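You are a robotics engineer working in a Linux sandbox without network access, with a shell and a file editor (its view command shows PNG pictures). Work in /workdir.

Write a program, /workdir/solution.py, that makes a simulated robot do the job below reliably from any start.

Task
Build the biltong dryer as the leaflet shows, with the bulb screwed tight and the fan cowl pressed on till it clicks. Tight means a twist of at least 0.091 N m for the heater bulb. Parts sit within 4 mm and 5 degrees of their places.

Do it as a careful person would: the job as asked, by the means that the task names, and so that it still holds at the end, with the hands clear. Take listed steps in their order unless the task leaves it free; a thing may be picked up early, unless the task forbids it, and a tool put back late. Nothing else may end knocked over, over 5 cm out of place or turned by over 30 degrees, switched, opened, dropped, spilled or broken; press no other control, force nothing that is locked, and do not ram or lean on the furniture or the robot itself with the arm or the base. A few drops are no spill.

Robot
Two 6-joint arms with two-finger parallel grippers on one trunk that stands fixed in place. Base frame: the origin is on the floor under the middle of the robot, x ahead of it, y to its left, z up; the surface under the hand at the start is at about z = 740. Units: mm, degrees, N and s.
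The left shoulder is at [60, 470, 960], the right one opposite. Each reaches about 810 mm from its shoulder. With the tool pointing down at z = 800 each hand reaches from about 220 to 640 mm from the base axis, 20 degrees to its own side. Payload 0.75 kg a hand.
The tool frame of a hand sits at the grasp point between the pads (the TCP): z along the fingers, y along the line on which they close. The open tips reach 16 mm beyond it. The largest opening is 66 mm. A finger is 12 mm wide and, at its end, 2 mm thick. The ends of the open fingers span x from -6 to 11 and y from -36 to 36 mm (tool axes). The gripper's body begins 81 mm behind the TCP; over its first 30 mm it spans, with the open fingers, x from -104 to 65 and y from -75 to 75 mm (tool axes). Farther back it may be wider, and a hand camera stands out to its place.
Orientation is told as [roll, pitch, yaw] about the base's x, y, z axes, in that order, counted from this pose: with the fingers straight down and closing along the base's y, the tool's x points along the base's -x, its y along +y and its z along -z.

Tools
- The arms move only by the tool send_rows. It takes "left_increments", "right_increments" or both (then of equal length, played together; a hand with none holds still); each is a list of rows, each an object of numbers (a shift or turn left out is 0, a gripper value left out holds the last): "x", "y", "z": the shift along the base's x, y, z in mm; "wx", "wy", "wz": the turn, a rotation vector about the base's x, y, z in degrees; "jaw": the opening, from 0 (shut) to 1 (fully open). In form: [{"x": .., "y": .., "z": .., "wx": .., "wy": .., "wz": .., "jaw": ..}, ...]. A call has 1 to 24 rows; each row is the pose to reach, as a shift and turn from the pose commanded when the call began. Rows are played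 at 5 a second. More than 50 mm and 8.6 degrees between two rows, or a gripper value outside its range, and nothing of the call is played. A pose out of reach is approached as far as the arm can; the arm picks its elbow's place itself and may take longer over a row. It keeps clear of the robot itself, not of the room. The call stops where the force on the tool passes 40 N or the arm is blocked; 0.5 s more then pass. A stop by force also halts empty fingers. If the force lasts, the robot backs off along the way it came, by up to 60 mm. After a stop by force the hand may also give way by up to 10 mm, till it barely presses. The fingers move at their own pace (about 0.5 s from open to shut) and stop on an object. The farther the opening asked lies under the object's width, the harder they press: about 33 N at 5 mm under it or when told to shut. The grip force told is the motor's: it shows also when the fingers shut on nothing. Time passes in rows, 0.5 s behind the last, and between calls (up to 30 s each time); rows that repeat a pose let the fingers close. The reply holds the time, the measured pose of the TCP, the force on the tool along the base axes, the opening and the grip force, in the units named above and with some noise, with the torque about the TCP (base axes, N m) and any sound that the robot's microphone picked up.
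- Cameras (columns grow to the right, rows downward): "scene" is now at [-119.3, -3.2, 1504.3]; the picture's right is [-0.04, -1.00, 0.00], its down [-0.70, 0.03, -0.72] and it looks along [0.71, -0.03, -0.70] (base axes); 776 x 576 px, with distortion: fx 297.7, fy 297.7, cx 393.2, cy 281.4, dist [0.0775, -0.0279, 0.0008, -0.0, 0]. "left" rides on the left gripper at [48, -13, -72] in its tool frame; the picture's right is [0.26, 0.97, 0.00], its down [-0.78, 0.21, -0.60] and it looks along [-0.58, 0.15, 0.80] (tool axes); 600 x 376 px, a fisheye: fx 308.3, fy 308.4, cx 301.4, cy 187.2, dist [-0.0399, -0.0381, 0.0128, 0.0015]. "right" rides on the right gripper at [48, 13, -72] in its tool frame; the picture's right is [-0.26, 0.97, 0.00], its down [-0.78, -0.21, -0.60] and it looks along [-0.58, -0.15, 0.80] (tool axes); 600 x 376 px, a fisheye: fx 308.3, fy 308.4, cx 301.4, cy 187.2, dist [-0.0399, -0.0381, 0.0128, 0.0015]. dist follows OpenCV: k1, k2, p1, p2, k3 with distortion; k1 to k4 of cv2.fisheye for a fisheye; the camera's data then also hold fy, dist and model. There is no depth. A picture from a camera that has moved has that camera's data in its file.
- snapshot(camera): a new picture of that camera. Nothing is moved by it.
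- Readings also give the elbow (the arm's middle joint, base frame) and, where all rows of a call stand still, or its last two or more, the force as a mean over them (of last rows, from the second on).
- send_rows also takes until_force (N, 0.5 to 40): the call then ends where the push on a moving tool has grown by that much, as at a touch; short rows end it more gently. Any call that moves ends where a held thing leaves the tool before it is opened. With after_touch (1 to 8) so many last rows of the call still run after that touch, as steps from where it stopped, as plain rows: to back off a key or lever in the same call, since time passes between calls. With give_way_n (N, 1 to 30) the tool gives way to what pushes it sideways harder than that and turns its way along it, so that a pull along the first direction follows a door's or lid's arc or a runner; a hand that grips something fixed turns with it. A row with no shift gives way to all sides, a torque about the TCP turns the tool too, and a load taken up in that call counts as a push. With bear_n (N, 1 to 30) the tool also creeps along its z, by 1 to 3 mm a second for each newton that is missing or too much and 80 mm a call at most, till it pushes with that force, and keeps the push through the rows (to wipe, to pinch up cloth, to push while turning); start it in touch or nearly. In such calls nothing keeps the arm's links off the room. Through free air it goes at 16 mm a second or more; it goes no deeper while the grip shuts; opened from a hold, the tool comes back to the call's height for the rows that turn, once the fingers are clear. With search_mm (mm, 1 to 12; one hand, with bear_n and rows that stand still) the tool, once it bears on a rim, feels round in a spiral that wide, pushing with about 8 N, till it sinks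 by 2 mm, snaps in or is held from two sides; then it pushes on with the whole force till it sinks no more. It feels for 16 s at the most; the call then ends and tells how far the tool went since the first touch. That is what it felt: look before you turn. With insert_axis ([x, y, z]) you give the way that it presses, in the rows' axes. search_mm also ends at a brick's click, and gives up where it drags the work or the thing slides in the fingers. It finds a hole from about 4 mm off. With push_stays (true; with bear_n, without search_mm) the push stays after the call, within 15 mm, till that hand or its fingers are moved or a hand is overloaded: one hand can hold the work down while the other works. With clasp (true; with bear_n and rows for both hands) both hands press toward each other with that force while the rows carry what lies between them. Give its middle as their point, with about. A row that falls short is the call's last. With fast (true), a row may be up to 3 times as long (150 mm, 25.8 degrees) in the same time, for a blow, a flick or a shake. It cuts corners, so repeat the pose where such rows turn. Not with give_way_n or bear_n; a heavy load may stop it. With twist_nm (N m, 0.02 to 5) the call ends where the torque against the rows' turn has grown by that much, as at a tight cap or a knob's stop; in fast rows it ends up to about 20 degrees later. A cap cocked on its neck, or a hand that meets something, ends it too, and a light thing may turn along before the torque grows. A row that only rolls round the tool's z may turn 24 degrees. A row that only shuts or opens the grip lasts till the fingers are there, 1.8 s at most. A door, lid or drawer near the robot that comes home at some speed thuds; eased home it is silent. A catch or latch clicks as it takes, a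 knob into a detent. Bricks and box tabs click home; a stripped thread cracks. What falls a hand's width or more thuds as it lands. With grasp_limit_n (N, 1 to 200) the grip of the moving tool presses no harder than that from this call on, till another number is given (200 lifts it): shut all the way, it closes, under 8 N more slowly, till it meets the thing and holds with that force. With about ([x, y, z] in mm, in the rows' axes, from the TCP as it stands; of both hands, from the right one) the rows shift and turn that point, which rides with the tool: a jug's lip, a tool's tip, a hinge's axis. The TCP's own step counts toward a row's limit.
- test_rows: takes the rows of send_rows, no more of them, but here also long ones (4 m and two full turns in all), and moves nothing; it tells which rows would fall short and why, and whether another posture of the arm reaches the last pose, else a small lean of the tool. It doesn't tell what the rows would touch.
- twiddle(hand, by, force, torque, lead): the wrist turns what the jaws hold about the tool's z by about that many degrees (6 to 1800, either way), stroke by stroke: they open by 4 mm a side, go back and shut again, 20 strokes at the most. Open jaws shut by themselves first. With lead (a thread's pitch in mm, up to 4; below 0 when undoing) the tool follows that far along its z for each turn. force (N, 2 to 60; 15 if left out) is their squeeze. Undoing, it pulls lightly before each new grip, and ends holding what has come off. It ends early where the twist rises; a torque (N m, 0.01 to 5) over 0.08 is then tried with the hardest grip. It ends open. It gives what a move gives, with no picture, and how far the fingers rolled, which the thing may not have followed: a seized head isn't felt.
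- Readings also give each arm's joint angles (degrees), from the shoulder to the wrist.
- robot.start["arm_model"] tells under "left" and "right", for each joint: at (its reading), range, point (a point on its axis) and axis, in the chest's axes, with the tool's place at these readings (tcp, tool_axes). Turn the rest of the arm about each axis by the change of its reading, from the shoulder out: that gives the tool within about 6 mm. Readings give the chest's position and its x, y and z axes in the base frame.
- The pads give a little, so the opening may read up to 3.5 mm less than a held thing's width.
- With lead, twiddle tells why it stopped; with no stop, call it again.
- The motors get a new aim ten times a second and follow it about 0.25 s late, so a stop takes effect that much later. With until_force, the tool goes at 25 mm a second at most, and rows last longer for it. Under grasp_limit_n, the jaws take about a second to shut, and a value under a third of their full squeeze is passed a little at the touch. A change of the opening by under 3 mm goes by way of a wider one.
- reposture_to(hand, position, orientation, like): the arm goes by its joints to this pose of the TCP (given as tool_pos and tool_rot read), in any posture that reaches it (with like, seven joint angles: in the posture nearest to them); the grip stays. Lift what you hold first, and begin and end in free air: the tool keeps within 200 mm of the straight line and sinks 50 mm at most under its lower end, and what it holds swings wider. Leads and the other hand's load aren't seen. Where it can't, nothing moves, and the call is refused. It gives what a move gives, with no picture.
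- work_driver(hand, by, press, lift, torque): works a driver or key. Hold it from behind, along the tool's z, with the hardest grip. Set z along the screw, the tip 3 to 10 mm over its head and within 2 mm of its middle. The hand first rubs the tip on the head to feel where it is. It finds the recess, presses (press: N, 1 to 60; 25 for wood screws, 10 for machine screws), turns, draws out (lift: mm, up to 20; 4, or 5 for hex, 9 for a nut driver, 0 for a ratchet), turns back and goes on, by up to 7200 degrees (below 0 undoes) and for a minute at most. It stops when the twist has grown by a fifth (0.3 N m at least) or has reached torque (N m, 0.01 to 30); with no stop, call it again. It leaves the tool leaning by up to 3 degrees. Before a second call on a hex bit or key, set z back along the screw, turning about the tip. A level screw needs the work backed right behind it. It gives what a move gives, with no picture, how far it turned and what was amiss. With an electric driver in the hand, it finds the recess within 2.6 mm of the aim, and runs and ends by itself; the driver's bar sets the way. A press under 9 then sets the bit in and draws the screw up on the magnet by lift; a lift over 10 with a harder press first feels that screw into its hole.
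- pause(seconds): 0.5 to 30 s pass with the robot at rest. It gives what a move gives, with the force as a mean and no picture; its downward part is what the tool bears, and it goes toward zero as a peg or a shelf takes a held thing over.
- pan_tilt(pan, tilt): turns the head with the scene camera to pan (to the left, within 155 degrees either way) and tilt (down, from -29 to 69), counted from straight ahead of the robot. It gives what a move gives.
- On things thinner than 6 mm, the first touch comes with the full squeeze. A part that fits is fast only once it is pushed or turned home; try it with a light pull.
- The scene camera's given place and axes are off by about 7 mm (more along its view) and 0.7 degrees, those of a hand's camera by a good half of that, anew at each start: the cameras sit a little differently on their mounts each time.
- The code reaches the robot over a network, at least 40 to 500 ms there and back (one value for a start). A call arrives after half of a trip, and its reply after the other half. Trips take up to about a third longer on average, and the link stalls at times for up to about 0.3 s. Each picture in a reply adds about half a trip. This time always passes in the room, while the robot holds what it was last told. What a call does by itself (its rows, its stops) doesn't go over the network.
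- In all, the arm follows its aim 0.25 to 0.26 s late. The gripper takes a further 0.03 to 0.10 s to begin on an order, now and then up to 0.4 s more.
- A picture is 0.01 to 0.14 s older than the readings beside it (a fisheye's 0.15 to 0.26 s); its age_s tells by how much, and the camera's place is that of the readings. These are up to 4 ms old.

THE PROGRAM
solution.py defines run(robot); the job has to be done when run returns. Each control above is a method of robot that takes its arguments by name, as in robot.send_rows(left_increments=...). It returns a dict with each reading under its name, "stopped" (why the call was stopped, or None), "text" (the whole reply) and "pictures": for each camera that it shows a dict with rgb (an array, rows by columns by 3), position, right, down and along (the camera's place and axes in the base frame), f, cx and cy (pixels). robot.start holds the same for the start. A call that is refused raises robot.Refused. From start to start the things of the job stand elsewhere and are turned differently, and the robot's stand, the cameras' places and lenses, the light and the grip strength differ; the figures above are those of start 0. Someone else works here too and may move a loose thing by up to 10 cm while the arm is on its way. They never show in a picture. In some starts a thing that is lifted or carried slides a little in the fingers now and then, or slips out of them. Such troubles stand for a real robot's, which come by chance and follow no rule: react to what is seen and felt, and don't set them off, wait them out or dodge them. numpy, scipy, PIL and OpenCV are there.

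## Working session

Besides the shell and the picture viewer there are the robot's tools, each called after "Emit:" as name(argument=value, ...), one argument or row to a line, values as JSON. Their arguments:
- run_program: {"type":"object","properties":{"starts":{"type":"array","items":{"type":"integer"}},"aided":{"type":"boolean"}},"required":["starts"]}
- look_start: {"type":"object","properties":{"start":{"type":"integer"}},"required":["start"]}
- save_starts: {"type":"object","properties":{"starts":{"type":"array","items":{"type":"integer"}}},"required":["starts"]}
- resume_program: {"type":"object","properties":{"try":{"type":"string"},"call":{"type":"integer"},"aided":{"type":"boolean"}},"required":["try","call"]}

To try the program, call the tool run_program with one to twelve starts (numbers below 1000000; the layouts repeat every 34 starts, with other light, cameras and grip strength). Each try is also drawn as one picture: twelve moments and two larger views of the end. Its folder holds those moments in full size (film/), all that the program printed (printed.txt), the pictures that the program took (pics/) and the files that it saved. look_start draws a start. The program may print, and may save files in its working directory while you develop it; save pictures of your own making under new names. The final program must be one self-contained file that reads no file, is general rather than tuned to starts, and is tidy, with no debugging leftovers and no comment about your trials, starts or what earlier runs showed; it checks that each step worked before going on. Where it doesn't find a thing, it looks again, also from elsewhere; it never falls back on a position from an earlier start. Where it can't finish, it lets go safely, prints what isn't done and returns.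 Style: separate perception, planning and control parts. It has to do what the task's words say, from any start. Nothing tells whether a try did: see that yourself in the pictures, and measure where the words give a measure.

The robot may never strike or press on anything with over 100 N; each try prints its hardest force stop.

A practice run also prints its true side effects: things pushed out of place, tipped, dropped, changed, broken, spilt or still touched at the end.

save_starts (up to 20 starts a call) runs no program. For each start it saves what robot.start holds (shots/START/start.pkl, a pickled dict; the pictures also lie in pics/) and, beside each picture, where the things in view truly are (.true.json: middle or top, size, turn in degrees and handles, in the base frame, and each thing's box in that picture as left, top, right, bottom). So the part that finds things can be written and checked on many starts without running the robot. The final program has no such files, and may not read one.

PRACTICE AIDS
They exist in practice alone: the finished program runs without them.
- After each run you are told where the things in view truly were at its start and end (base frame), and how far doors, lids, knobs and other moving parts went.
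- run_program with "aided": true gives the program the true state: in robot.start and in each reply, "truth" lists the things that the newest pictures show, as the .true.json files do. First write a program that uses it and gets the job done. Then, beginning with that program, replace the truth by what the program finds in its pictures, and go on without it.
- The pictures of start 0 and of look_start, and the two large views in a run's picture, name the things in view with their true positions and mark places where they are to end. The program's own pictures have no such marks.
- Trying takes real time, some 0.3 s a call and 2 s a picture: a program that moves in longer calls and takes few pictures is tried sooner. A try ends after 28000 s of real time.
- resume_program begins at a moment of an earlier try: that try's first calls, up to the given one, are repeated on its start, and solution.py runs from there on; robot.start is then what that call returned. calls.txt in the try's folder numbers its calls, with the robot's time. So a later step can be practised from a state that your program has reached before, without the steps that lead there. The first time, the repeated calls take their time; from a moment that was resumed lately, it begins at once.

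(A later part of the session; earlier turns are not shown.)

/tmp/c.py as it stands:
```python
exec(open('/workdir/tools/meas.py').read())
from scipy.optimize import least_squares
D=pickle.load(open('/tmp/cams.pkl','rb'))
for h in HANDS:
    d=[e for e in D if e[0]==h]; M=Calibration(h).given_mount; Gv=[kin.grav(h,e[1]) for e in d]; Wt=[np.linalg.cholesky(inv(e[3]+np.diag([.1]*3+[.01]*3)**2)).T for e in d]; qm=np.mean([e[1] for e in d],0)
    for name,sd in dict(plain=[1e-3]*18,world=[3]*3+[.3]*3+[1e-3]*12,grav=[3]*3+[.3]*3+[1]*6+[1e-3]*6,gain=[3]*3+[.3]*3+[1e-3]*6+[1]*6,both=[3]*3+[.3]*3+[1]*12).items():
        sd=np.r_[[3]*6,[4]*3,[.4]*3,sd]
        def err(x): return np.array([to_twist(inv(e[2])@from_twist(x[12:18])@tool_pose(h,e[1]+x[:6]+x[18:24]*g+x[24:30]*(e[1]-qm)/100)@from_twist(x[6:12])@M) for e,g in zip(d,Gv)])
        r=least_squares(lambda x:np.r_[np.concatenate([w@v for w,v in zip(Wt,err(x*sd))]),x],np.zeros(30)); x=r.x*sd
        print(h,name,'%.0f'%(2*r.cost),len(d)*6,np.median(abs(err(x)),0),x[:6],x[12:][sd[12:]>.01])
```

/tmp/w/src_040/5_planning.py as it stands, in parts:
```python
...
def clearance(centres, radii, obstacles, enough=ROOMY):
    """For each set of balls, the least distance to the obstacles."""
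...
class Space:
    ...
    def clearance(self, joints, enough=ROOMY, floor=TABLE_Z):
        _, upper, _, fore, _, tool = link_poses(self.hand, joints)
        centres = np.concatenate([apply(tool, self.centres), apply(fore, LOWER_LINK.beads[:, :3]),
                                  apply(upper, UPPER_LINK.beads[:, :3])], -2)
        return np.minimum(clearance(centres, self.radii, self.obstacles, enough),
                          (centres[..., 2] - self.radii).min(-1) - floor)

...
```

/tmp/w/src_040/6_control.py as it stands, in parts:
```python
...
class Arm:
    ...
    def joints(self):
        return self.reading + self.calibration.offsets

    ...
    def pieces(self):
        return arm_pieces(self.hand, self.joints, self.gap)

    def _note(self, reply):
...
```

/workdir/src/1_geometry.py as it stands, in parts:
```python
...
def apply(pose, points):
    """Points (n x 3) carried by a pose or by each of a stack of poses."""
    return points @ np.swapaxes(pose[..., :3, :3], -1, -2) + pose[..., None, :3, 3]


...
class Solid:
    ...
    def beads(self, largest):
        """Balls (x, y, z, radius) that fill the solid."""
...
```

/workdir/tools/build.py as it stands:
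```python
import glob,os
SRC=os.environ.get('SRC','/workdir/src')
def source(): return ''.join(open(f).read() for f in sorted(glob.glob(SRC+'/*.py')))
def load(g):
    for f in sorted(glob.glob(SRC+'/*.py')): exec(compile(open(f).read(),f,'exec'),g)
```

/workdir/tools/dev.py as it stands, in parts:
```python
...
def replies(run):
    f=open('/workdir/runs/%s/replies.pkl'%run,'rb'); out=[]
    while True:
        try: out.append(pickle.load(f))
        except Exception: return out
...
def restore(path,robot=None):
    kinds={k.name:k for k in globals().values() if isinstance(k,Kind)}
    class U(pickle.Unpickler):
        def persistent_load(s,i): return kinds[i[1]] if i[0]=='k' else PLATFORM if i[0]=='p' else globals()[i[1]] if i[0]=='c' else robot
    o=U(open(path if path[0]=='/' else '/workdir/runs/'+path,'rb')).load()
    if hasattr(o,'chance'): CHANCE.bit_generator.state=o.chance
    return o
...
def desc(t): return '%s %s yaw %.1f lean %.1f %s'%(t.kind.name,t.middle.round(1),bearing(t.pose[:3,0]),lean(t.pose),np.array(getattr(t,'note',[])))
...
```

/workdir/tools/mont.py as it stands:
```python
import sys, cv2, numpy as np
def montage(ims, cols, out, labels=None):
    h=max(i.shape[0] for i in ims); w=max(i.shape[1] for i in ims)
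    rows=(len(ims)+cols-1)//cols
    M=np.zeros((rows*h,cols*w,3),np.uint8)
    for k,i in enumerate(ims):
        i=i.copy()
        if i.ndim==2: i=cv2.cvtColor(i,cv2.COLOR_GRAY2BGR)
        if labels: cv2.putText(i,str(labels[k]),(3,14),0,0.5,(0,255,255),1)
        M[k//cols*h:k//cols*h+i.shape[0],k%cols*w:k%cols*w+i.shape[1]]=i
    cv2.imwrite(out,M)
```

```bash
cd /workdir; cat src/4_finding*; cat tools/trace.py
```

```text
# ======================================================================================
# Perception: finding things
# ======================================================================================

WORK_AREA = np.array([[150.0, -720.0], [860.0, 720.0]])
ON_TABLE = (15, 15, 0.1, 0.05, 0.05, 6)
ON_ANYTHING = (15, 15, 6, 6, 6, 8)
ROUGHLY = (15, 15, 12, 2, 1, 6)
NUDGED = (5, 5, 0.7, 0.5, 0.5, 4)
IN_HAND = (3, 0.4, 3, 0.4, 3, 0.4)
ALONG_AXIS = (0.05, 0.05, 5, 0.01, 0.01, 0.01)
SEATED = collections.defaultdict(lambda: (2, 2, 2, 2, 2, 2), {
    POST: (1, 1, 3, 0.5, 0.5, 0.1), ROD: (3, 1, 2, 0.01, 0.5, 1), MESH: (1, 0.5, 3, 0.02, 1, 0.3), PANE: (1, 0.3, 3, 0.02, 1, 0.3)})
ROCKING = (0.3, 0.3, 0.02, 2, 2, 1.5)
UNSTEADY = (0.4, 0.4, 0.4, 0.07, 0.07, 0.07)


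def around(point, span):
    return np.array([point[:2] - span, point[:2] + span])


def accounted_for(picture, scene, colour, height):
    """A mask of the pixels where known things may show this colour, or may hide what is at this height."""
    mask = np.zeros(picture.rgb.shape[:2], np.uint8)
    share = np.linspace(0, 1, 5)[:, None, None]
    for thing in scene + picture.screens:
        eye = apply(inv(thing.pose), picture.eye)[0]
        for solid in thing.kind.bulk:
            if solid.colour in (colour, BLUE, UNSEEN) or apply(thing.pose, solid.corners)[:, 2].max() > height - 2:
                edges = solid.outline(eye)
                points = apply(thing.pose, (edges[:, 0] * share + edges[:, 1] * (1 - share)).reshape(-1, 3))
                if np.any(unit(points - picture.eye) @ picture.pose[:3, 2] > 0.4):
                    pixels = picture.project(points)
                    polygon = pixels[np.argsort(bearing(pixels - pixels.mean(0)))]
                    cv2.fillPoly(mask, [np.clip(polygon, -1e4, 1e4).round().astype(np.int32)], 1)
    return cv2.dilate(mask, np.ones((3, 3), np.uint8))


def plan_view(pictures, scene, colour, xs, ys, height):
    """How much the pictures show of a colour at each point of a level grid."""
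    points = grid(xs, ys, [height])
    total, weights = 0.25 * 0.05, 0.05
    for picture in pictures:
        pixels = np.float32(picture.project(points)).reshape(len(xs), len(ys), 2)
        hidden = cv2.remap(accounted_for(picture, scene, colour, height), pixels, None, cv2.INTER_NEAREST)
        detail = picture.focal[0] * (picture.eye[2] - height) / np.sum((points - picture.eye) ** 2, 1)
        weight = np.clip(detail, 0, 1).reshape(hidden.shape) * (hidden == 0) * picture.contains(pixels)
        shown = cv2.remap(likeness(colour, picture.rgb * picture.gain), pixels, None, cv2.INTER_LINEAR)
        total, weights = total + weight * shown, weights + weight
    return np.float32(total / weights)


def likely_poses(kind, look, pictures, scene, area, floor):
    """The poses within an area at which a look's probes score best, each with its score."""
    cell = 3.0 if kind.radius < 70 else 5.0
    pad = int(max(norm(points[:, :2], axis=1).max() for _, _, points in look.probes) / cell) + 2
    xs, ys = (np.arange(low - pad * cell, high + pad * cell, cell) for low, high in area.T)
    shape = (len(xs) - 2 * pad, len(ys) - 2 * pad)
    layers = {(colour, z): plan_view(pictures, scene, colour, xs, ys, floor + z)
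              for colour, z in {(colour, z) for colour, _, points in look.probes for z in points[:, 2]}}
    best, best_yaw = np.full(shape, -1, np.float32), np.zeros(shape, np.float32)
    for yaw in np.arange(0, look.period or 1, 5 if kind.radius > 55 else 15):
        score = np.zeros(shape, np.float32)
        for colour, weight, points in look.probes:
            cells = np.round(apply(turn(Z, yaw), points)[:, :2] / cell).astype(int) + pad
            score += np.float32(weight / len(points)) * sum(
                layers[colour, z][i:i + shape[0], j:j + shape[1]] for (i, j), z in zip(cells, points[:, 2]))
        best_yaw[score > best] = yaw
        best = np.maximum(best, score)
    for _ in range(4):
        i, j = np.unravel_index(best.argmax(), shape)
        if best[i, j] > 0.25:
            yield best[i, j], move(xs[i + pad], ys[j + pad], floor) @ turn(Z, float(best_yaw[i, j])) @ look.attitude
        cv2.circle(best, (int(j), int(i)), 8, -1, cv2.FILLED)


def agreement(outlines):
    """The share of the outlines' points that lie on edges in the pictures."""
    return sum(outline.agreeing().sum() for outline in outlines) / (sum(len(o.points) for o in outlines) + 4)


def level(thing):
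    """A rod looks the same however it has rolled; its grips count on its y lying level."""
    if thing.kind is ROD:
        thing.pose = thing.pose @ move(z=5) @ turn(X, -bearing(thing.pose[2, [2, 1]])) @ move(z=-5)


def new_group(kind):
    """A thing that is yet to be found, with the parts that come standing in it."""
    return [Thing(kind, np.eye(4))] + [Thing(held, place) for held, place in kind.holds]


def put_at(group, pose):
    """Moves things as one, so that the first of them has the pose."""
    change = pose @ inv(group[0].pose)
    for thing in group:
        thing.pose = change @ thing.pose


def nearest_alike(kind, pose, reference):
    """Of the poses in which a thing looks the same, the one that is turned least from the reference."""
    return min(pose @ turn(Z, np.arange(0, 360, kind.period or 3)), key=lambda other: norm(other - reference))


def spot(group, pictures, scene, area, spread, floors=(0,), guesses=()):
    """Looks for things that move as one and that the scene lacks. Where they aren't seen, they stay and this is False."""
    thing, best, found = group[0], 0.22, None
    before = thing.pose
    candidates = [(0.7, pose) for pose in guesses]
    for look, floor in itertools.product(thing.kind.looks, floors):
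        candidates += likely_poses(thing.kind, look, pictures, scene, area, TABLE_Z + floor)
    for score, pose in sorted(candidates, key=lambda candidate: -candidate[0]):
        if score < best:
            break
        put_at(group, nearest_alike(thing.kind, pose, before))
        blur = 8 * max(picture.focal[0] / norm(thing.middle - picture.eye) for picture in pictures)
        freedom = Freedom(group, move(*thing.middle), spread)
        quality = agreement(fit(pictures, group, [freedom], scene + group, (2 + blur, 2 + blur / 2, 2)))
        if quality > 0.45 and score * quality > best:
            best, found = score * quality, thing.pose
            thing.note = (score, quality)
    put_at(group, before if found is None else found)
    level(thing)
    return found is not None


def find_table(picture):
    """The table top as a solid: the hull of the large green areas."""
    xs, ys = np.arange(100.0, 1100, 8), np.arange(-1000.0, 1000, 8)
    green = np.uint8(plan_view([picture], [], GREEN, xs, ys, TABLE_Z) > 0.6)
    _, labels = cv2.connectedComponents(cv2.dilate(cv2.erode(green, np.ones((4, 4))), np.ones((14, 14))))
    areas = np.bincount(labels.ravel(), labels.ravel() > 0)
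    i, j = np.nonzero((areas[labels] > areas.max() / 10) & cv2.erode(green, np.ones((3, 3))))
    corners = cv2.approxPolyDP(cv2.convexHull(np.float32(np.c_[xs[i], ys[j]])), 6, True)[:, 0]
    return Solid(GREEN, [(x, y, z) for x, y in corners for z in (0, 2 * TABLE_Z)])


def find_mount(calibration, picture, gap):
    """Finds where a hand's camera sits, from how it shows the open fingers."""
    fingers = hand_pieces(np.eye(4), gap)[:2]
    picture.pose, picture.arms, picture.finger_places = calibration.given_mount, [], []
    freedom = Freedom([picture], picture.pose, (4, 4, 4, 0.35, 0.35, 0.35))
    quality = agreement(fit([picture], fingers, [freedom], fingers, (40, 25, 12, 8, 5, 3, 2, 2)))
    calibration.mount = picture.pose
    return quality


def coarse_turn(picture, scene):
    """The turn of a camera that best lays the colours of known things on those in its picture."""
    pixels = grid(np.arange(4, picture.size[0], 9), np.arange(4, picture.size[1], 9))
    rays = picture.rays(pixels)
    _, colours, _ = first_hits(scene, picture.eye, rays)
    landing = picture.eye[:2] + rays[:, :2] * (TABLE_Z - picture.eye[2]) / np.minimum(rays[:, 2:], -1e-3)
    known = np.where(colours == GREEN, np.all((landing > WORK_AREA[0]) & (landing < WORK_AREA[1]), 1), colours <= WHITE)
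    rays, colours = rays[known], colours[known]
    shown = np.stack([cv2.blur(likeness(colour, picture.rgb * picture.gain), (7, 7)) for colour in range(WHITE + 1)])
    shown[:, accounted_for(picture, [], BLACK, 0) > 0] = 0.5

    def score(vector):
        seen_at = picture.project(picture.eye + rays @ from_twist(np.r_[0, 0, 0, vector])[:3, :3])
        column, row = np.clip(seen_at, 0, picture.size - 1).astype(int).T
        return np.where(picture.contains(seen_at), shown[colours, row, column], 0.5) @ np.where(colours == GREEN, 0.4, 1)

    best = np.zeros(3)
    for step, count in ((3.0, 5), (1.0, 2)):
        best = max(best + step * grid(*[np.arange(-count, count + 1)] * 3), key=score)
    return best


def register(picture, calibration, landmarks):
    """Adds a picture to an arm's calibration, which may still be far off."""
    if len(calibration.members) < 3:
        picture.pose = displaced(picture.pose, np.r_[0, 0, 0, coarse_turn(picture, landmarks + [PLATFORM])])
    fit([picture], landmarks, [Freedom([picture], picture.pose, (15, 15, 15, 3, 3, 3))], landmarks, (24, 16, 10, 6))
    calibration.learn(picture)


def adjust(pictures, calibrations, groups, slack, reaches):
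    """Fits the arms' calibrations, the pictures and the groups of things to one another."""
    things = [thing for group in groups for thing in group.members]
    return fit(pictures, things, list(calibrations) + groups + slack, things + [PLATFORM], reaches)


def refine(group, pictures, scene, spread):
    """Lays things that move as one on close pictures. Where these don't show them, they stay and this is False."""
    before = group[0].pose
    freedom = Freedom(group, move(*group[0].middle), spread)
    shown = agreement(fit(pictures, group[:1], [freedom], scene, (14, 8, 5, 3, 2))) > 0.35
    if not shown:
        put_at(group, before)
    level(group[0])
    return shown


def landmarks_for(kind, dryer):
    """The parts of the dryer by which a kind's place is best told."""
    kinds = (LID,) if kind in (FAN, COWL) else (BASE, POST, MESH) if kind in (MESH, PANE, ROD, LID) else (BASE,)
    return [part for part in dryer if part.kind in kinds]


def find_in_hand(part, pinch, picture, scene):
    """Lays a held part on its hand's picture, also where it has slid down between the fingers."""
    held, findings = part.pose, []
    for drop in range(0, int(min(30, part.kind.height / 2 + 5)), 4):
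        part.pose = move(z=-drop) @ held
        shown = agreement(fit([picture], [part], [Freedom([part], pinch, IN_HAND)], scene, (12, 6, 3, 2)))
        findings.append((shown - (drop and 0.06 + 0.002 * drop), part.pose if drop else held))
        if shown > 0.85:
            break
    part.pose = max(findings, key=lambda finding: finding[0])[1]


def relate(part, frame, spread, dryer, pictures, scene):
    """Measures a part against the dryer, in its own hand's picture and in further ones.

    Returns how the hand's pose has to be corrected, and how well the part and the dryer were seen.
    """
    corrected = frame
    for _ in range(4):
        hand, own = Freedom([pictures[0], part], corrected, (1.5, 1.5, 1.5, 0.2, 0.2, 0.2)), Freedom([part], corrected, spread)
        freedoms = [hand, own, Freedom(dryer, dryer[0].pose, (2, 2, 0.02, 0.01, 0.01, 1))]
        freedoms += [Freedom([picture], picture.pose, (1.5, 1.5, 1.5, 0.25, 0.25, 0.25)) for picture in pictures[1:]]
        outlines = fit(pictures, [part] + landmarks_for(part.kind, dryer), freedoms, scene, (14, 8, 5, 3, 2, 2))
        corrected = hand.frame
        if norm(own.used) < 4:
            break
    return (corrected @ inv(frame), agreement([outline for outline in outlines if outline.thing is part]),
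            agreement([outline for outline in outlines if outline.thing is not part]))


def post_top(post, pictures, scene):
    """How well a post is seen, and where its top is as it leans in its socket."""
    upright, findings = post.pose, []
    for reaches, bonus in (((4, 3, 2, 2), 0.04), ((12, 8, 5, 3, 2, 2), 0)):
        outlines = fit(pictures, [post], [Freedom([post], upright @ move(z=8), ROCKING)], scene, reaches)
        findings.append((agreement(outlines) + bonus, (post.pose @ move(z=POST.height))[:3, 3]))
        post.pose = upright
    return max(findings, key=lambda finding: finding[0])


def sits_at(part, goal):
    """Whether a part, as measured, is in a place. A bulb or a cowl that is only set on may lean and stand higher."""
    offset = inv(goal) @ nearest_alike(part.kind, part.pose, goal)
    corners = part.kind.bounds.corners
    shifts = apply(offset, corners) - corners
    aside, up = {BULB: (5, 10), COWL: (5, 9), FAN: (5, 7), ROD: (3.5, 7), DISH: (3.5, 3.2)}.get(part.kind, (3.5, 4.5))
    return norm(shifts.mean(0)[:2]) < aside and np.abs(shifts[:, 2]).max() < up and abs(bearing(offset[:3, 0])) < 6


class Eyes:
    """Takes pictures and gives each the pose that its camera truly had."""

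    def __init__(self, robot, arms):
        self.robot, self.arms = robot, arms
        self.head_error = np.eye(4)
        self.gains = {}
        self.biases = {hand: [] for hand in HANDS}

    def take(self, camera):
        return self.develop(camera, self.robot.snapshot(camera=camera)["pictures"][camera])

    def develop(self, camera, data):
        screens = [piece for hand, arm in self.arms.items() if hand != camera for piece in arm.pieces()]
        if camera == "scene":
            picture = Picture(data, camera_pose(data) @ self.head_error, screens)
        else:
            arm = self.arms[camera]
            tool = camera_pose(data) @ inv(arm.calibration.given_mount)
            self.biases[camera].append(tool_pose(camera, arm.reading)[:3, 3] - tool[:3, 3])
            arm.reading = joints_for(camera, move(*np.median(self.biases[camera], 0)) @ tool)
            picture = Picture(data, arm.calibration.camera(arm.reading), screens, arm.pieces()[:2], arm.reading)
        picture.balance(self.gains.get(camera))
        self.gains.setdefault(camera, picture.gain)
        return picture
# development tracing: wraps the program's functions with logging, overlays and checkpoints
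import functools,glob
def shot(pics,outs,things,tag):
    ims=[draw(p,outs,things,2) for p in pics if p.fisheye][-2:]
    if ims: cv2.imwrite('o_%s_%s.jpg'%(''.join(c for c in pics[0].name if c.isdigit()).zfill(4),tag),np.hstack(ims))
_fit=fit; LAST={}
def fit(pictures,things,freedoms,scene,reaches):
    o=_fit(pictures,things,freedoms,scene,reaches); who=sys._getframe(1).f_code.co_name
    if who not in('spot','register','adjust','find_mount'):
        log('  %s'%who,' '.join('%s:%s'%(t.kind.name[:5],'/'.join('%.2f(%d)'%(agreement([x]),len(x.points)) for x in o if x.thing is t)) for t in things),*[str(f.used.round(1)+0).replace('0.','.').replace(' . ',' 0 ') if 0 else '('+' '.join('%.2g'%round(v,1) if abs(v)>=.05 else '0' for v in f.used)+')' for f in freedoms[:2]]); shot(pictures,o,[],who)
    return o
def wrapm(cls,name,before=None,after=None):
    f=getattr(cls,name)
    def g(self,*a,**k):
        if before: before(self,*a,**k)
        r=f(self,*a,**k)
        if after: after(self,r,*a,**k)
        return r
    setattr(cls,name,g)
def _t(self,m,thing=None): log('TROUBLE',m); Exception.__init__(self,m); self.thing=thing
Trouble.__init__=_t
def ck(b,tag): save(b,'ck%d.pkl'%b.shop.robot.n); log('CHECKPOINT',b.shop.robot.n,tag)
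wrapm(Arm,'settle',None,lambda s,r,goal,offset=np.eye(4),tolerance=None:log('  settled',difference(goal,s.tool@offset).round(1)))
wrapm(Workshop,'take',lambda s,t,g:log('TAKE',desc(t),g.hand,'tilt %d roll %d'%(lean(g.pose),np.degrees(np.arcsin((t.pose@g.pose)[2,1])))))
wrapm(Builder,'set_aside',lambda s,t,*a,**k:log('ASIDE',desc(t)))
wrapm(Workshop,'find_again',None,lambda s,r,g,*a:log('REFOUND',desc(g[0])))
wrapm(Builder,'span',None,lambda s,r,*a:log('  SPAN',r.round(1)))
def _ad(s,p):
    g=min((s.base.pose@q for q in PLACES[p.kind]),key=lambda g:norm(g[:3,3]-p.pose[:3,3])); m=move(*p.kind.bounds.middle)
    log('CHECK',p.kind.name,to_twist(inv(g@m)@nearest_alike(p.kind,p.pose,g)@m).round(1))
wrapm(Builder,'adopt',_ad)
def _sg(s,r,arm,place): LAST['goal']=r[0]; LAST['part']=arm.load; log('  SIGHT',to_twist(inv(r[0])@arm.load.pose).round(1))
wrapm(Builder,'sight',None,_sg)
wrapm(Arm,'carry',None,lambda s,r,poses,*v:len(poses)>1 and LAST.get('part') is s.load and log('  CARRIED',to_twist(inv(LAST['goal'])@s.load.pose).round(1),'dq',(s.joints-joints_for(s.hand,poses[-1]@inv(s.hold))).round(1)))
wrapm(Builder,'insert',None,lambda s,r,arm,place:log('INSERTED',to_twist(inv(s.base.pose@place)@arm.load.pose).round(1)))
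wrapm(Builder,'add',None,lambda s,r,p,pl:ck(s,p.kind.name))
wrapm(Builder,'set_base',None,lambda s,r:ck(s,'base'))
wrapm(Builder,'tighten',None,lambda s,r,b:ck(s,'tight'))
def only(*kinds):
    f=Builder.add_all
    Builder.add_all=lambda s,k:k in kinds and f(s,k)
    if BULB not in kinds: Builder.tighten=lambda *a:None
    if COWL not in kinds: Builder.snap_on=lambda *a:None
def start_no(): return int(os.getcwd().split('start')[-1])
def resume(robot,path):
    o=restore(path,Spy(robot,int(path.split('ck')[-1][:-4]))); b=o if isinstance(o,Builder) else Builder(o)
    for a,t in itertools.permutations(b.shop.arms.values()): a.twin=t
    return b
def guarded(f):
    def run(robot):
        try: f(robot)
        except Exception as e: log(traceback.format_exc()); print('EXC',repr(e))
    return run
Arm.push=0.0; Arm.in_command=True; Arm.heard_click=False; Builder.base_is_set=True; Builder.bulb_is_tight=False
wrapm(Builder,'bulb_height',None,lambda s,r,*a:log('BULBZ %.1f'%r,desc(s.base)))
```

```bash
cd /workdir; cat src/2_kit*; cat /tmp/w/c.py; cat tools/head.py; cat /tmp/w/sol_full.py
```

```text
# ======================================================================================
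# The kit, and the robot's own shape
# ======================================================================================

# Colours. DARK and BRIGHT go by lightness alone, GLOSSY is a black that glare can turn pale,
# METAL mirrors whatever is near, and the outline of an UNSEEN solid isn't looked for.
GREEN, WOOD, BROWN, RED, WHITE, BLACK, BLUE, DARK, BRIGHT, GLOSSY, METAL, UNSEEN = range(12)
WIDEST_GAP = 66.2
Look = collections.namedtuple("Look", "attitude period probes")


class Kind:
    """The shape of a thing, with its origin in the middle of its foot.

    period: the turn about z after which it looks the same; 0 if it is round.
    probes: (colour, weight, points) that tell it from other things in a picture.
    fallen: further attitudes in which it can lie, each with its own period and probes.
    holds: (kind, pose) of the parts that come standing in it.
    mass: what the hand bears of it, in kg.
    """

    def __init__(self, name, period, solids, probes=(), holds=(), fallen=(), beads=None, mass=0.03):
        self.name, self.period, self.solids, self.holds, self.mass = name, period, solids, holds, mass
        self.looks = [Look(np.eye(4), period, probes), *fallen] if probes else []
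        self.bulk = [solid for solid in solids if not solid.is_mark]
        corners = np.vstack([solid.corners for solid in solids])
        self.bounds = Solid(UNSEEN, grid(*zip(corners.min(0), corners.max(0))), rounded=not period)
        self.radius = norm(self.bounds.half)
        self.height = corners[:, 2].max()
        self.beads = np.vstack([solid.beads(8.0) for solid in self.bulk]) if beads is None else beads


class Thing:
    def __init__(self, kind, pose):
        self.kind, self.pose = kind, pose

    @property
    def middle(self):
        return apply(self.pose, self.kind.bounds.middle)[0]


def mark(colour, length, width, z, x=0.0, y=0.0):
    return box(colour, length, width, z - 0.05, z + 0.05, x, y)


def round_mark(colour, radius, z):
    return drum(colour, radius, z - 0.05, z + 0.05)


def walls(colour, length, width, thickness, bottom, top):
    return [wall for s in (-0.5, 0.5) for wall in (
        box(colour, length, thickness, bottom, top, y=s * (width - thickness)),
        box(colour, thickness, width, bottom, top, x=s * (length - thickness)))]


def patch(length, width, z, count=5):
    return grid(np.linspace(-length, length, count) / 2, np.linspace(-width, width, count) / 2, [z])


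def border(length, width, z, count=7):
    points = patch(length, width, z, count)
    return points[np.isclose(np.abs(points[:, :2]) * 2, [length, width]).any(1)]


def finger_beads():
    heights = np.array([16, 12, 8, 3, -3, -10, -19, -30, -44, -60])
    front, back, inner, outer = (np.interp(-heights, [-17, 20, 45, 70], sizes) for sizes in (
        (-2, -15, -24, -30), (9.5, 18, 29, 32), (0, 1, 6, 8), (2, 18, 27, 28)))
    return np.array([(x, (i + o) / 2, z, (o - i) / 2) for z, f, b, i, o in zip(heights, front, back, inner, outer)
                     for x in np.linspace(f + (o - i) / 2, b - (o - i) / 2, 3)])


DECK, HOLDER_TOP, LID_DECK, COLLAR_TOP, NOTCH_FLOOR = 30.3, 47.3, 16.0, 28.3, 154.0
SOCKETS = grid([-90, 90], [-55, 55], [DECK])

BASE = Kind("base", 180,
            [box(WOOD, 229.6, 159.6, 0, DECK), drum(WHITE, 22.3, DECK, 39.4), drum(WHITE, 16.3, 39.4, HOLDER_TOP),
             round_mark(DARK, 7.5, HOLDER_TOP)] + [mark(DARK, 20.9, 20.9, z, x, y) for x, y, z in SOCKETS],
            [(WOOD, 0.5, border(214, 144, 30)), (WOOD, -0.4, border(250, 180, 30)), (DARK, 0.3, SOCKETS),
             (DARK, -0.3, border(214, 144, 30)), (WHITE, 0.2, circle(14, 42, 8))], mass=0.4)
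LID = Kind("lid", 180,
           [box(WOOD, 226, 156, 0, LID_DECK), box(UNSEEN, 49.8, 49.8, LID_DECK, COLLAR_TOP)]
           + walls(BRIGHT, 49.8, 49.8, 3.9, COLLAR_TOP - 0.05, COLLAR_TOP + 0.05),
           [(WOOD, 0.8, border(210, 140, 16)), (WOOD, -0.5, border(244, 174, 16)),
            (DARK, 0.2, patch(24, 24, 28, 3)), (DARK, -0.3, border(180, 110, 16, 3))], mass=0.24)
BULB = Kind("bulb", 0,
            [drum(METAL, 6.8, 0, 18), lathe(WHITE, (7.7, 18), (12.8, 27.4), (12.8, 46.4), (6, 53.7))],
            [(WHITE, 1.0, circle(7, 37, 8)), (WHITE, -1.0, circle(23, 37))],
            fallen=[Look(move(z=z) @ turn(Y, tilt) @ move(z=-37), 360,
                         [(WHITE, 0.6, circle(7, z, 8)), (WHITE, 0.25, grid([-x], [-2, 2], [top])),
                          (WHITE, -1.0, np.roll(circle(23, z), 8, 0)[:17])])
                    for tilt, z, x, top in ((85, 13, 26, 13), (145, 17, 16, 39))])
DISH = Kind("dish", 180, walls(WHITE, 45.4, 74.4, 3, 0, 17.6) + [box(WHITE, 44, 73, 0, 3)],
            [(WHITE, 1.0, patch(38, 68, 17)), (WHITE, -1.0, border(58, 88, 17))])
SHIELD = Kind("shield", 0,
              [drum(UNSEEN, 27, 0, 61), lathe(WHITE, (27.2, 60.8), (27.2, 61), (10, 65.5))],
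              [(WHITE, 1.0, np.vstack([circle(21, 61, 16), circle(10, 61, 8)])), (WHITE, -1.0, circle(34, 61))])
POST = Kind("post", 90,
            [box(METAL, 20, 20, 0, 190), mark(BRIGHT, 10.2, 10.2, 190)]
            + [slot for s in (-10, 10) for slot in (box(DARK, 5, 0.1, 0, 190, y=s), box(DARK, 0.1, 5, 0, 190, x=s))]
            + [mark(BRIGHT, 7.4, 7.4, 190, x, y) for x, y in grid([-6.25, 6.25], [-6.25, 6.25])],
            [(BRIGHT, 1.0, patch(12, 12, 190, 3)), (BRIGHT, -1.0, border(32, 32, 190, 5))], mass=0.1,
            fallen=[Look(move(z=10) @ turn(Y, 90) @ move(z=-95), 180,
                         [(BRIGHT, weight, grid(np.linspace(-88, 88, 12), [-y, y], [20]))
                          for weight, y in ((1.0, 6), (-1.0, 22))])])
MESH = Kind("mesh panel", 180, [box(WOOD, 97.7, 4, 0, 165.2), box(BLACK, 66, 4.1, 27.3, 137.6)])
PANE = Kind("notched pane", 180,
            [box(BLUE, 168, 4, 0, NOTCH_FLOOR)]
            + [box(BLUE, size, 4, NOTCH_FLOOR, 165.2, x) for x, size in ((-70, 28), (-25, 38), (25, 38), (70, 28))])
ROD = Kind("rod", 180, [Solid(WOOD, np.vstack([circle(4.75, -60.5, 16), circle(4.75, 60.5, 16)])[:, ::-1] + [0, 0, 5])],
           [(WOOD, 1.0, grid(np.linspace(-56, 56, 17), [0], [8])),
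            (WOOD, -1.0, grid(np.linspace(-56, 56, 9), [-12, 12], [8])), (WOOD, -0.2, grid([-76, -68, 68, 76], [0], [8]))])
FAN = Kind("fan", 90, [box(GLOSSY, 38.6, 38.6, 0, 24.3), round_mark(WHITE, 7.3, 24.3)],
           [(BLACK, 0.7, border(31, 31, 24, 5)), (BLACK, -0.7, border(56, 56, 24)), (WHITE, 0.3, patch(4, 4, 24, 2))])
COWL = Kind("cowl", 90, [box(RED, 58, 58, 0, 31.5)], [(RED, 1.0, patch(48, 48, 30)), (RED, -1.0, border(72, 72, 30))])

# The leaflet's steps in their order, with each part's place on the base.
PLACES = {
    BULB: [move(z=39)],
    DISH: [move(x, 0, DECK - 3) for x in (-54, 54)],
    SHIELD: [move(z=DECK + 1)],
    POST: [move(x, y, z - 24) for x, y, z in SOCKETS],
    MESH: [turn(Z, yaw) @ move(0, 90, DECK) for yaw in (90, 270)],
    PANE: [turn(Z, yaw) @ move(0, 55, DECK) for yaw in (180, 0)],
    ROD: [move(x, 0, DECK + NOTCH_FLOOR) @ turn(Z, 90) for x in (-50, 0, 50)],
    LID: [move(z=DECK + 158)],
    FAN: [move(z=DECK + 158 + LID_DECK)],
    COWL: [move(z=DECK + 158 + LID_DECK)],
}

STAND = Kind("post stand", 180, [box(BROWN, 239.7, 78.6, 0, 32.2)],
             [(BROWN, 0.6, patch(224, 64, 32, 7)), (BROWN, -0.5, border(260, 100, 32)),
              (BRIGHT, 0.5, grid([-90, -30, 30, 90], [-3, 3], [200])),
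              (BRIGHT, -0.5, grid([-110, -60, 0, 60, 110], [-20, 0, 20], [200]))],
             [(POST, move(x, 0, 10)) for x in (-90, -30, 30, 90)])
RACK = Kind("panel rack", 360, [box(BROWN, 140, 160, 0, 12.5)] + [box(UNSEEN, 15, 156, 12.5, 48, x) for x in (-29, 29)],
            [(WOOD, 0.25, grid(np.linspace(-42, 42, 5), [-60, -20], [168])),
             (WOOD, 0.25, grid([-41, 41], [-60], [60, 120])), (WOOD, -0.3, grid([-20, 0, 20], [-60], [60, 120])),
             (BLUE, 0.25, grid([-70, -25, 25, 70], [20, 60], [168])),
             (BROWN, 0.25, grid([-62, -50, 50, 62], [-74], [12])), (BROWN, -0.25, grid([-80, -40, 0, 40, 80], [-100], [12]))],
            [(kind, move(0, y, 13.5)) for kind, y in ((MESH, -60), (MESH, -20), (PANE, 20), (PANE, 60))])
TRAY = Kind("tray", 360,
            [box(BROWN, 163.6, 111.2, 0, 8.3), drum(BROWN, 13, 8.3, 21, 62), drum(DARK, 7.5, 20.95, 21.05, 62)]
            + [box(BROWN, 12, 104, 8.3, 20, x) for x in (-73, 17)],
            [(BROWN, 0.9, patch(150, 98, 8, 7)), (BROWN, -0.9, border(180, 128, 8)),
             (DARK, 0.3, grid([62], [0], [21])), (DARK, -0.3, grid([-40], [-20, 20], [8]))])
LEAFLET = Kind("leaflet", 360,
               [Solid(WHITE, [(x, y + t, z) for x in (-210, 210) for y, z in ((0, 2), (143, 266)) for t in (0, 3)]),
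                Solid(UNSEEN, [(x, y, z) for x in (-209, 209) for y, z in ((4, 0), (190, 0), (144, 260))])],
               [(colour, weight, apply(move(0, 70, 132) @ turn(X, 61.6), points).round()) for colour in (WHITE, BRIGHT)
                for weight, points in ((0.4, patch(390, 270, 0, 7)), (0.4, border(400, 280, 0)), (-0.7, border(450, 330, 0)))])

PLATFORM = Thing(Kind("platform", 360, [box(UNSEEN, 580, 1210, 700, 835, -112)]), np.eye(4))
ELBOW_ROOM = Kind("elbow room", 90, [box(UNSEEN, 360, 360, 0, 20)])
FINGER = Kind("finger", 360,
              [Solid(BLACK, [(-1.1, 0, 16.9), (8.9, 0, 16.9), (-0.1, 1.9, 16.9), (8.9, 1.9, 16.9),
                             (-23.26, 6.12, -45), (-20.3, 18, -45), (16.3, 4, -20), (16.3, 17.9, -20)]),
               Solid(UNSEEN, np.vstack([grid([-10, 17], [5, 19], [-21]), grid([-18, 29], [7, 26], [-44]),
                                        grid([-30, 30], [9, 27], [-75])]))], beads=finger_beads())


def arm_piece(name, solids):
    return Kind(name, 360, solids, beads=np.vstack([solid.beads(40.0) * [1, 1, 1, 1.2] for solid in solids]))


PALM = arm_piece("palm", [box(UNSEEN, 80, 156, -105, -75), box(UNSEEN, 34, 56, -100, -68, 48),
                          box(UNSEEN, 90, 62, -138, -95, -85), box(UNSEEN, 70, 70, -235, -105)])
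LOWER_LINK = arm_piece("forearm", [box(UNSEEN, 66, 66, -30, FOREARM)])
UPPER_LINK = arm_piece("upper arm", [box(UNSEEN, 80, 80, 0, UPPER_ARM + 20, -15)])


def hand_pieces(tool, gap):
    """Both fingers and the palm, as things."""
    mirror = np.diag([1.0, -1.0, 1.0, 1.0])
    return [Thing(FINGER, tool @ move(y=gap / 2)), Thing(FINGER, tool @ mirror @ move(y=gap / 2)), Thing(PALM, tool)]


def arm_pieces(hand, joints, gap):
    _, upper, _, fore, _, tool = link_poses(hand, joints)
    return hand_pieces(tool, gap) + [Thing(LOWER_LINK, fore), Thing(UPPER_LINK, upper)]
import os; os.environ['STDOUT']='1'
exec(open('/workdir/tools/head.py').read())
import glob
R=replies('040_start73'); f=sorted(glob.glob('/workdir/runs/040_start73/ck4*.pkl'))[0]; b=restore(f); a=b.shop.arms['left']; a.twin=None
for n in list(range(374,380))+list(range(419,429)):
    if 'left_tool_pos' in R[n][2]:
        a._note(R[n][2]); print(n,[(t.kind.name[:4],round(float(c))) for t in b.shop.things if (c:=Space('left',[t],a.gap).clearance(a.joints))<25],end=' ')
import sys,os; sys.path.insert(0,'/workdir/tools'); os.environ['OPENBLAS_NUM_THREADS']='1'
import build; build.load(globals()); exec(compile(open('/workdir/tools/dev.py').read(),'/workdir/tools/dev.py','exec'))
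exec(open('/workdir/tools/head.py').read()); exec(open('/workdir/tools/trace.py').read())
MINUTES=75
SKIP=set(); NOW=[None]
_aa=Builder.add_all
def add_all(s,k):
    NOW[0]=k
    if k not in SKIP: _aa(s,k)
Builder.add_all=add_all
@guarded
def run(robot):
    shop=Workshop(Spy(robot)); shop.wake(); shop.survey(); checkpoint(shop,'survey')
    b=Builder(shop)
    for _ in range(3):
        try: b.build(); break
        except TimeoutError: raise
        except Exception as e:
            log('GAVEUP',traceback.format_exc()); print('GAVEUP',repr(e)); SKIP.add(NOW[0]); b.bulb_is_tight=True; shop.clear_hands()
            if NOW[0] in (None,POST,LID,COWL): break
    shop.clear_hands(); log('DONE'); print('undone',b.undone())
```

```bash
cd /workdir; sed -n 60,217p src/1_geometry.py; ls runs/040_start73 | grep -v '^o_' | head -40; grep -l leant runs/0[34]*/*.txt | head
```

```text
def to_twist(pose):
    return np.r_[pose[:3, 3], Rotation.from_matrix(pose[:3, :3]).as_rotvec(degrees=True)]


def difference(goal, start):
    """The shift and the turn, both in base axes, that lead from one pose to another."""
    return np.r_[goal[:3, 3] - start[:3, 3], to_twist(goal @ inv(start))[3:]]


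def displaced(pose, twist):
    """The inverse of difference: the pose shifted, and turned about its own origin."""
    return move(*pose[:3, 3]) @ from_twist(np.asarray(twist, float)) @ move(*-pose[:3, 3]) @ pose


def apply(pose, points):
    """Points (n x 3) carried by a pose or by each of a stack of poses."""
    return points @ np.swapaxes(pose[..., :3, :3], -1, -2) + pose[..., None, :3, 3]


def unit(vectors):
    return vectors / np.maximum(norm(vectors, axis=-1, keepdims=True), 1e-12)


def bearing(vector):
    return np.degrees(np.arctan2(vector[..., 1], vector[..., 0]))


def wrap(degrees, period=360.0):
    return (degrees + period / 2) % period - period / 2


def lean(pose):
    """The angle between a pose's z axis and the vertical."""
    return np.degrees(np.arccos(np.clip(np.abs(pose[..., 2, 2]), 0, 1)))


def grid(*axes):
    """Every combination of the given values, one to a row."""
    return np.stack(np.meshgrid(*axes, indexing="ij"), -1).reshape(-1, len(axes)).astype(float)


def link_poses(hand, joints):
    """Frames of the waist, upper arm, elbow, forearm, wrist and tool."""
    q = np.moveaxis(joints, -1, 0)
    sign = -SIDE[hand]
    waist = move(*SHOULDER[hand]) @ turn(Z, sign * q[0])
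    upper = waist @ turn(Y, q[1] + ELBOW_KINK)
    elbow = upper @ move(z=UPPER_ARM) @ turn(Y, q[2] - ELBOW_KINK)
    fore = elbow @ turn(Z, sign * q[3])
    wrist = fore @ move(z=FOREARM) @ turn(Y, q[4])
    return waist, upper, elbow, fore, wrist, wrist @ turn(Z, sign * q[5]) @ move(z=HAND_LENGTH)


def tool_pose(hand, joints):
    return link_poses(hand, joints)[-1]


def joints_for(hand, pose):
    """Elbow-up joint angles for a tool pose or a stack of them; NaN where out of reach."""
    wrist = pose[..., :3, 3] - pose[..., :3, 2] * HAND_LENGTH - SHOULDER[hand]
    cosine = (np.sum(wrist ** 2, -1) - UPPER_ARM ** 2 - FOREARM ** 2) / (2 * UPPER_ARM * FOREARM)
    bend = np.arccos(np.where(np.abs(cosine) <= 1, cosine, np.nan))
    pitch = np.arctan2(norm(wrist[..., :2], axis=-1), wrist[..., 2])
    pitch = pitch - np.arctan2(FOREARM * np.sin(bend), UPPER_ARM + FOREARM * cosine)
    waist, pitch, bend = bearing(wrist), np.degrees(pitch), np.degrees(bend)
    rest = turn(Y, -pitch - bend) @ turn(Z, -waist) @ pose
    roll = np.degrees(np.arctan2(rest[..., 1, 2], rest[..., 0, 2]))
    nod = np.degrees(np.arccos(np.clip(rest[..., 2, 2], -1, 1)))
    spin = np.degrees(np.arctan2(rest[..., 2, 1], -rest[..., 2, 0]))
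    sign = -SIDE[hand]
    return np.stack([sign * waist, pitch - ELBOW_KINK, bend + ELBOW_KINK, sign * roll, nod, sign * spin], -1)


def screws(pose):
    """How points move, as a twist about the base's origin, for a unit step along and about each axis."""
    axes = pose[:3, :3]
    spin = np.radians(axes)
    return np.block([[axes, np.cross(pose[:3, 3], spin.T).T], [np.zeros((3, 3)), spin]])


def joint_screws(hand, joints):
    """The same for a step of one degree in each joint."""
    sign = -SIDE[hand]
    axes = ((5, sign), (4, 1), (4, 1), (5, sign), (4, 1), (5, sign))
    return np.stack([way * screws(pose)[:, axis] for pose, (axis, way) in zip(link_poses(hand, joints), axes)], 1)


def jacobian(hand, joints, point):
    """The shift of a point on the tool and the tool's turn, for a step of one degree in each joint."""
    twists = joint_screws(hand, joints)
    return np.vstack([twists[:3] + np.cross(twists[3:].T, point).T, np.degrees(twists[3:])])


class Solid:
    """A convex piece of one colour. Marks are only seen; they are too thin to be in the way."""

    def __init__(self, colour, corners, rounded=False):
        self.colour, self.corners = colour, np.asarray(corners, float)
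        hull = ConvexHull(self.corners)
        self.planes, face = np.unique(hull.equations.round(4) + 0.0, axis=0, return_inverse=True)
        joins = [(np.delete(hull.simplices[i], k), (face[i], face[j]))
                 for i, others in enumerate(hull.neighbors) for k, j in enumerate(others) if face[i] < face[j]]
        self.edges = self.corners[[ends for ends, _ in joins]]
        self.edge_faces = np.array([faces for _, faces in joins])
        low, high = self.corners.min(0), self.corners.max(0)
        self.middle, self.half = (low + high) / 2, (high - low) / 2
        self.rounding = self.half[0] if rounded else 0.0
        self.sloping = not rounded and np.abs(self.planes[:, :3]).max(1).min() < 0.99
        self.is_mark = self.half.min() < 0.2

    def outline(self, eye):
        """The edges that bound the solid as seen from the eye."""
        facing = (self.planes[:, :3] @ eye + self.planes[:, 3] > 0)[self.edge_faces]
        return self.edges[facing[:, 0] != facing[:, 1]]

    def depth(self, eye, rays):
        """How far each ray goes before it enters; infinite where it misses."""
        closing = self.planes[:, :3] @ rays.T + 1e-12
        reach = -(self.planes[:, :3] @ eye + self.planes[:, 3])[:, None] / closing
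        enter = np.where(closing < 0, reach, 0).max(0)
        leave = np.where(closing > 0, reach, np.inf).min(0)
        return np.where((enter > 0) & (enter < leave), enter, np.inf)

    def distance(self, points):
        """Signed distance to the solid; beyond a sloping edge it comes out a little short."""
        over = np.abs(points - self.middle) - self.half
        x, y, z = over[..., 0] + self.rounding, over[..., 1] + self.rounding, over[..., 2]
        flat = np.hypot(np.maximum(x, 0), np.maximum(y, 0)) + np.minimum(np.maximum(x, y), 0) - self.rounding
        gap = np.hypot(np.maximum(flat, 0), np.maximum(z, 0)) + np.minimum(np.maximum(flat, z), 0)
        return np.maximum(gap, (points @ self.planes[:, :3].T + self.planes[:, 3]).max(-1)) if self.sloping else gap

    def beads(self, largest):
        """Balls (x, y, z, radius) that fill the solid."""
        radius = min(self.half.min(), largest)
        spacing = max(radius, 14.0)
        points = grid(*[np.linspace(radius - half, half - radius, 1 + int(np.ceil(2 * (half - radius) / spacing - 0.1)))
                        for half in self.half])
        if self.rounding:
            points[:, :2] = unit(points[:, :2]) * np.abs(points[:, :2]).max(1, keepdims=True)
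        return np.c_[points + self.middle, np.full(len(points), radius)]


def box(colour, length, width, bottom, top, x=0.0, y=0.0):
    return Solid(colour, grid([x - length / 2, x + length / 2], [y - width / 2, y + width / 2], [bottom, top]))


def circle(radius, z, count=24):
    angle = np.arange(count) * 2 * np.pi / count
    return np.c_[radius * np.cos(angle), radius * np.sin(angle), np.full(count, z)]


def lathe(colour, *profile, x=0.0, y=0.0):
    """A round solid through the given (radius, height) pairs."""
    return Solid(colour, np.vstack([circle(radius, z) for radius, z in profile]) + [x, y, 0], rounded=True)


def drum(colour, radius, bottom, top, x=0.0, y=0.0):
    return lathe(colour, (radius, bottom), (radius, top), x=x, y=y)
calls.txt
ck119.pkl
ck146.pkl
ck237.pkl
ck269.pkl
ck298.pkl
ck322.pkl
ck41.pkl
ck427.pkl
ck500.pkl
ck533.pkl
ck566.pkl
ck620.pkl
film
film.png
log.txt
pics
printed.txt
replies.pkl
solution.py
runs/040_start73/log.txt
```

```bash
cd /workdir; cat tools/dev.py; cat > /tmp/w/c.py <<'E'
import os; os.environ['STDOUT']='1'
exec(open('/workdir/tools/head.py').read())
import glob
R=replies('040_start73'); b=restore('/workdir/runs/040_start73/ck322.pkl'); a=b.shop.arms['left']; a.twin=None
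rack=[t for t in b.shop.things if t.kind in (RACK,MESH,PANE)]
print([desc(t) for t in rack])
for n in list(range(372,381))+list(range(419,429)):
    if 'left_tool_pos' in R[n][2]:
        a._note(R[n][2]); out=[]
        for p in a.pieces()[2:4]:
            c=apply(p.pose,p.kind.beads[:,:3]); d=clearance(c[:,None],p.kind.beads[:,3][:,None],rack); i=d.argmin()
            out.append((p.kind.name,round(d[i]),p.kind.beads[i].round().tolist()))
        print(n,out,a.joints.round(),'LEANT' if 'leant' in R[n][2]['text'] else '')
print(HAND_LENGTH,FOREARM)
E
python /tmp/w/c.py; grep -n leant runs/040_start73/log.txt | cut -c1-300
```

```text
# development harness: exec'd after the sources
import pickle,time,os,sys,traceback,io,gzip
np.set_printoptions(precision=2,suppress=True,linewidth=200)
from mont import montage
_f=None; T0=time.time(); MINUTES=1000
def log(*a):
    global _f
    if os.environ.get('STDOUT'): return print(*a)
    if _f is None: _f=open('log.txt','a')
    print(*a,file=_f,flush=True)
KNOWN=('clock','left_','right_','chest','head pan','right joints','left joints','stops so far','stopped in')
def extra(rep): return [l for l in rep['text'].split('\n') if l.strip() and not l.startswith(KNOWN)]
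class Spy:
    def __init__(s,robot,n=0):
        s.r=robot; s.n=n; s.start=robot.start; s.Refused=robot.Refused; s.shop=None; s.truth=robot.start.get('truth'); s.f=open('replies.pkl','wb'); pickle.dump(('start',{},dict(robot.start)),s.f); s.cpu=time.process_time(); s.quiet=False
    def __getattr__(s,name):
        def call(**kw):
            cpu=time.process_time()-s.cpu; t=time.time()
            if t>T0+60*MINUTES: raise TimeoutError('dev limit')
            try: rep=getattr(s.r,name)(**kw)
            except s.Refused as e:
                s.n+=1; log('#%d'%s.n,name,'REFUSED',e); raise
            s.n+=1; s.last=rep
            if rep.get('truth'): s.truth=rep['truth']
            pickle.dump((name,kw,dict(rep)),s.f); s.f.flush()
            h=kw.get('hand') or next((k[:-11] for k in kw if k.endswith('_increments')),None)
            o={k:v for k,v in kw.items() if not k.endswith('_increments') and k not in('hand','position','orientation')}
            if h: log('#%d'%s.n,name[:4],h[0],len(kw.get(h+'_increments',[])),'cpu%.1f'%cpu,'t%.1f'%rep['clock'],rep[h+'_tool_pos'],'F',rep[h+'_ft_force'],'gap',rep[h+'_finger_gap'],o or '',(rep['stopped'] or '').replace('(the readings are from after the stop)','').replace('the commanded pose is now the measured one','CM'),extra(rep) or '')
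            else: log('#%d'%s.n,name,'cpu%.1f'%cpu,o)
            s.cpu=time.process_time(); return rep
        return call
def replies(run):
    f=open('/workdir/runs/%s/replies.pkl'%run,'rb'); out=[]
    while True:
        try: out.append(pickle.load(f))
        except Exception: return out
class _P(pickle.Pickler):
    def persistent_id(s,o):
        if isinstance(o,Kind): return ('k',o.name)
        if o is PLATFORM: return ('p',)
        if isinstance(o,Spy): return ('r',)
        if isinstance(o,type) and globals().get(o.__name__) is o and o.__module__==Thing.__module__: return ('c',o.__name__)
def save(o,name):
    if hasattr(o,'__dict__'): o.chance=CHANCE.bit_generator.state
    with open(name,'wb') as f: _P(f).dump(o)
def restore(path,robot=None):
    kinds={k.name:k for k in globals().values() if isinstance(k,Kind)}
    class U(pickle.Unpickler):
        def persistent_load(s,i): return kinds[i[1]] if i[0]=='k' else PLATFORM if i[0]=='p' else globals()[i[1]] if i[0]=='c' else robot
    o=U(open(path if path[0]=='/' else '/workdir/runs/'+path,'rb')).load()
    if hasattr(o,'chance'): CHANCE.bit_generator.state=o.chance
    return o
def checkpoint(shop,tag=''):
    save(shop,'ck%d.pkl'%shop.robot.n); log('CHECKPOINT',shop.robot.n,tag)
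def desc(t): return '%s %s yaw %.1f lean %.1f %s'%(t.kind.name,t.middle.round(1),bearing(t.pose[:3,0]),lean(t.pose),np.array(getattr(t,'note',[])))
def draw(pic,outs=(),things=(),z=1,flip=True):
    im=cv2.resize(pic.rgb[...,::-1],None,fx=z,fy=z,interpolation=cv2.INTER_CUBIC)
    for t in things:
        for s in t.kind.solids:
            for a,b in s.outline(apply(inv(t.pose),pic.eye)[0]):
                P=apply(t.pose,np.linspace(a,b,8)); u=pic.project(P)
                if abs(u).max()<1500 and (unit(P-pic.eye)@pic.pose[:3,2]).min()>.2: cv2.polylines(im,[np.round(((u+.5)*z-.5)*16).astype(np.int32)],False,(255,0,255),1,cv2.LINE_AA,4)
    for o in outs:
        if o.picture is pic and len(o.points):
            for u,a in zip(o.pixels(),o.agreeing()): cv2.circle(im,tuple(np.round((u+.5)*z-.5).astype(int)),1,(255,0,0) if a else (0,0,255),-1)
    return np.ascontiguousarray(im[::-1,::-1]) if pic.fisheye and flip else im
PICS=[]
_dev=Eyes.develop
def _develop(self,camera,data):
    p=_dev(self,camera,data); p.name='%s%d'%(camera,getattr(self.robot,'n',0)); PICS.append(p); del PICS[:-14]; return p
Eyes.develop=_develop
['panel rack [539.7 407.5 764. ] yaw -66.0 lean 0.0 [0.78 0.91]', 'mesh panel [484.9 383.  836.1] yaw -66.0 lean 0.0 []', 'mesh panel [521.4 399.3 836.1] yaw -66.0 lean 0.0 []', 'notched pane [557.9 415.6 836.1] yaw -66.0 lean 0.0 []', 'notched pane [594.5 431.9 836.1] yaw -66.0 lean 0.0 []']
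372 [('palm', -17, [0.0, 0.0, -200.0, 42.0]), ('forearm', 12, [0.0, 0.0, 267.0, 40.0])] [  17.   39.  101.   98.   89. -151.] 
373 [('palm', -17, [0.0, 0.0, -200.0, 42.0]), ('forearm', 11, [0.0, 0.0, 267.0, 40.0])] [  17.   39.  101.   98.   89. -151.] 
374 [('palm', -16, [0.0, 0.0, -200.0, 42.0]), ('forearm', 12, [0.0, 0.0, 267.0, 40.0])] [  17.   39.  101.   98.   88. -151.] 
375 [('palm', -17, [0.0, 0.0, -200.0, 42.0]), ('forearm', 11, [0.0, 0.0, 267.0, 40.0])] [  17.   39.  101.   98.   89. -151.] 
376 [('palm', -17, [0.0, 0.0, -200.0, 42.0]), ('forearm', 11, [0.0, 0.0, 267.0, 40.0])] [  17.   39.  101.   98.   89. -150.] 
379 [('palm', -16, [0.0, 0.0, -200.0, 42.0]), ('forearm', 7, [0.0, 0.0, 267.0, 40.0])] [  15.   40.  103.   97.   90. -154.] 
421 [('palm', 13, [0.0, 0.0, -200.0, 42.0]), ('forearm', 27, [0.0, 0.0, 267.0, 40.0])] [  21.   43.   85.   91.   77. -123.] 
422 [('palm', -21, [0.0, 0.0, -200.0, 42.0]), ('forearm', 3, [0.0, 0.0, 267.0, 40.0])] [  19.   43.   92.   95.   81. -136.] 
423 [('palm', -21, [0.0, 0.0, -200.0, 42.0]), ('forearm', 3, [0.0, 0.0, 267.0, 40.0])] [  19.   43.   92.   95.   81. -136.] 
424 [('palm', -21, [0.0, 0.0, -200.0, 42.0]), ('forearm', 3, [0.0, 0.0, 267.0, 40.0])] [  19.   43.   92.   95.   82. -136.] 
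425 [('palm', -23, [0.0, 0.0, -200.0, 42.0]), ('forearm', 5, [0.0, 0.0, 267.0, 40.0])] [  15.   41.   93.   92.   86. -136.] LEANT
428 [('palm', 80, [-25.0, -63.0, -90.0, 18.0]), ('forearm', 80, [0.0, 0.0, 3.0, 40.0])] [ 10.   1. 103.  33.  91. -49.] LEANT
199.76 300.0
608:#425 send l 11 cpu0.0 t872.5 [459.6, 146.2, 922.9] F [-12.0, -2.9, 6.7] gap 27.5   ['the left forearm leant on something, up to 9 N']
615:#428 send l 14 cpu1.1 t877.4 [353.3, 303.2, 1020.6] F [12.5, -2.6, 1.6] gap 27.5   ['the left forearm leant on something, up to 9 N']
```

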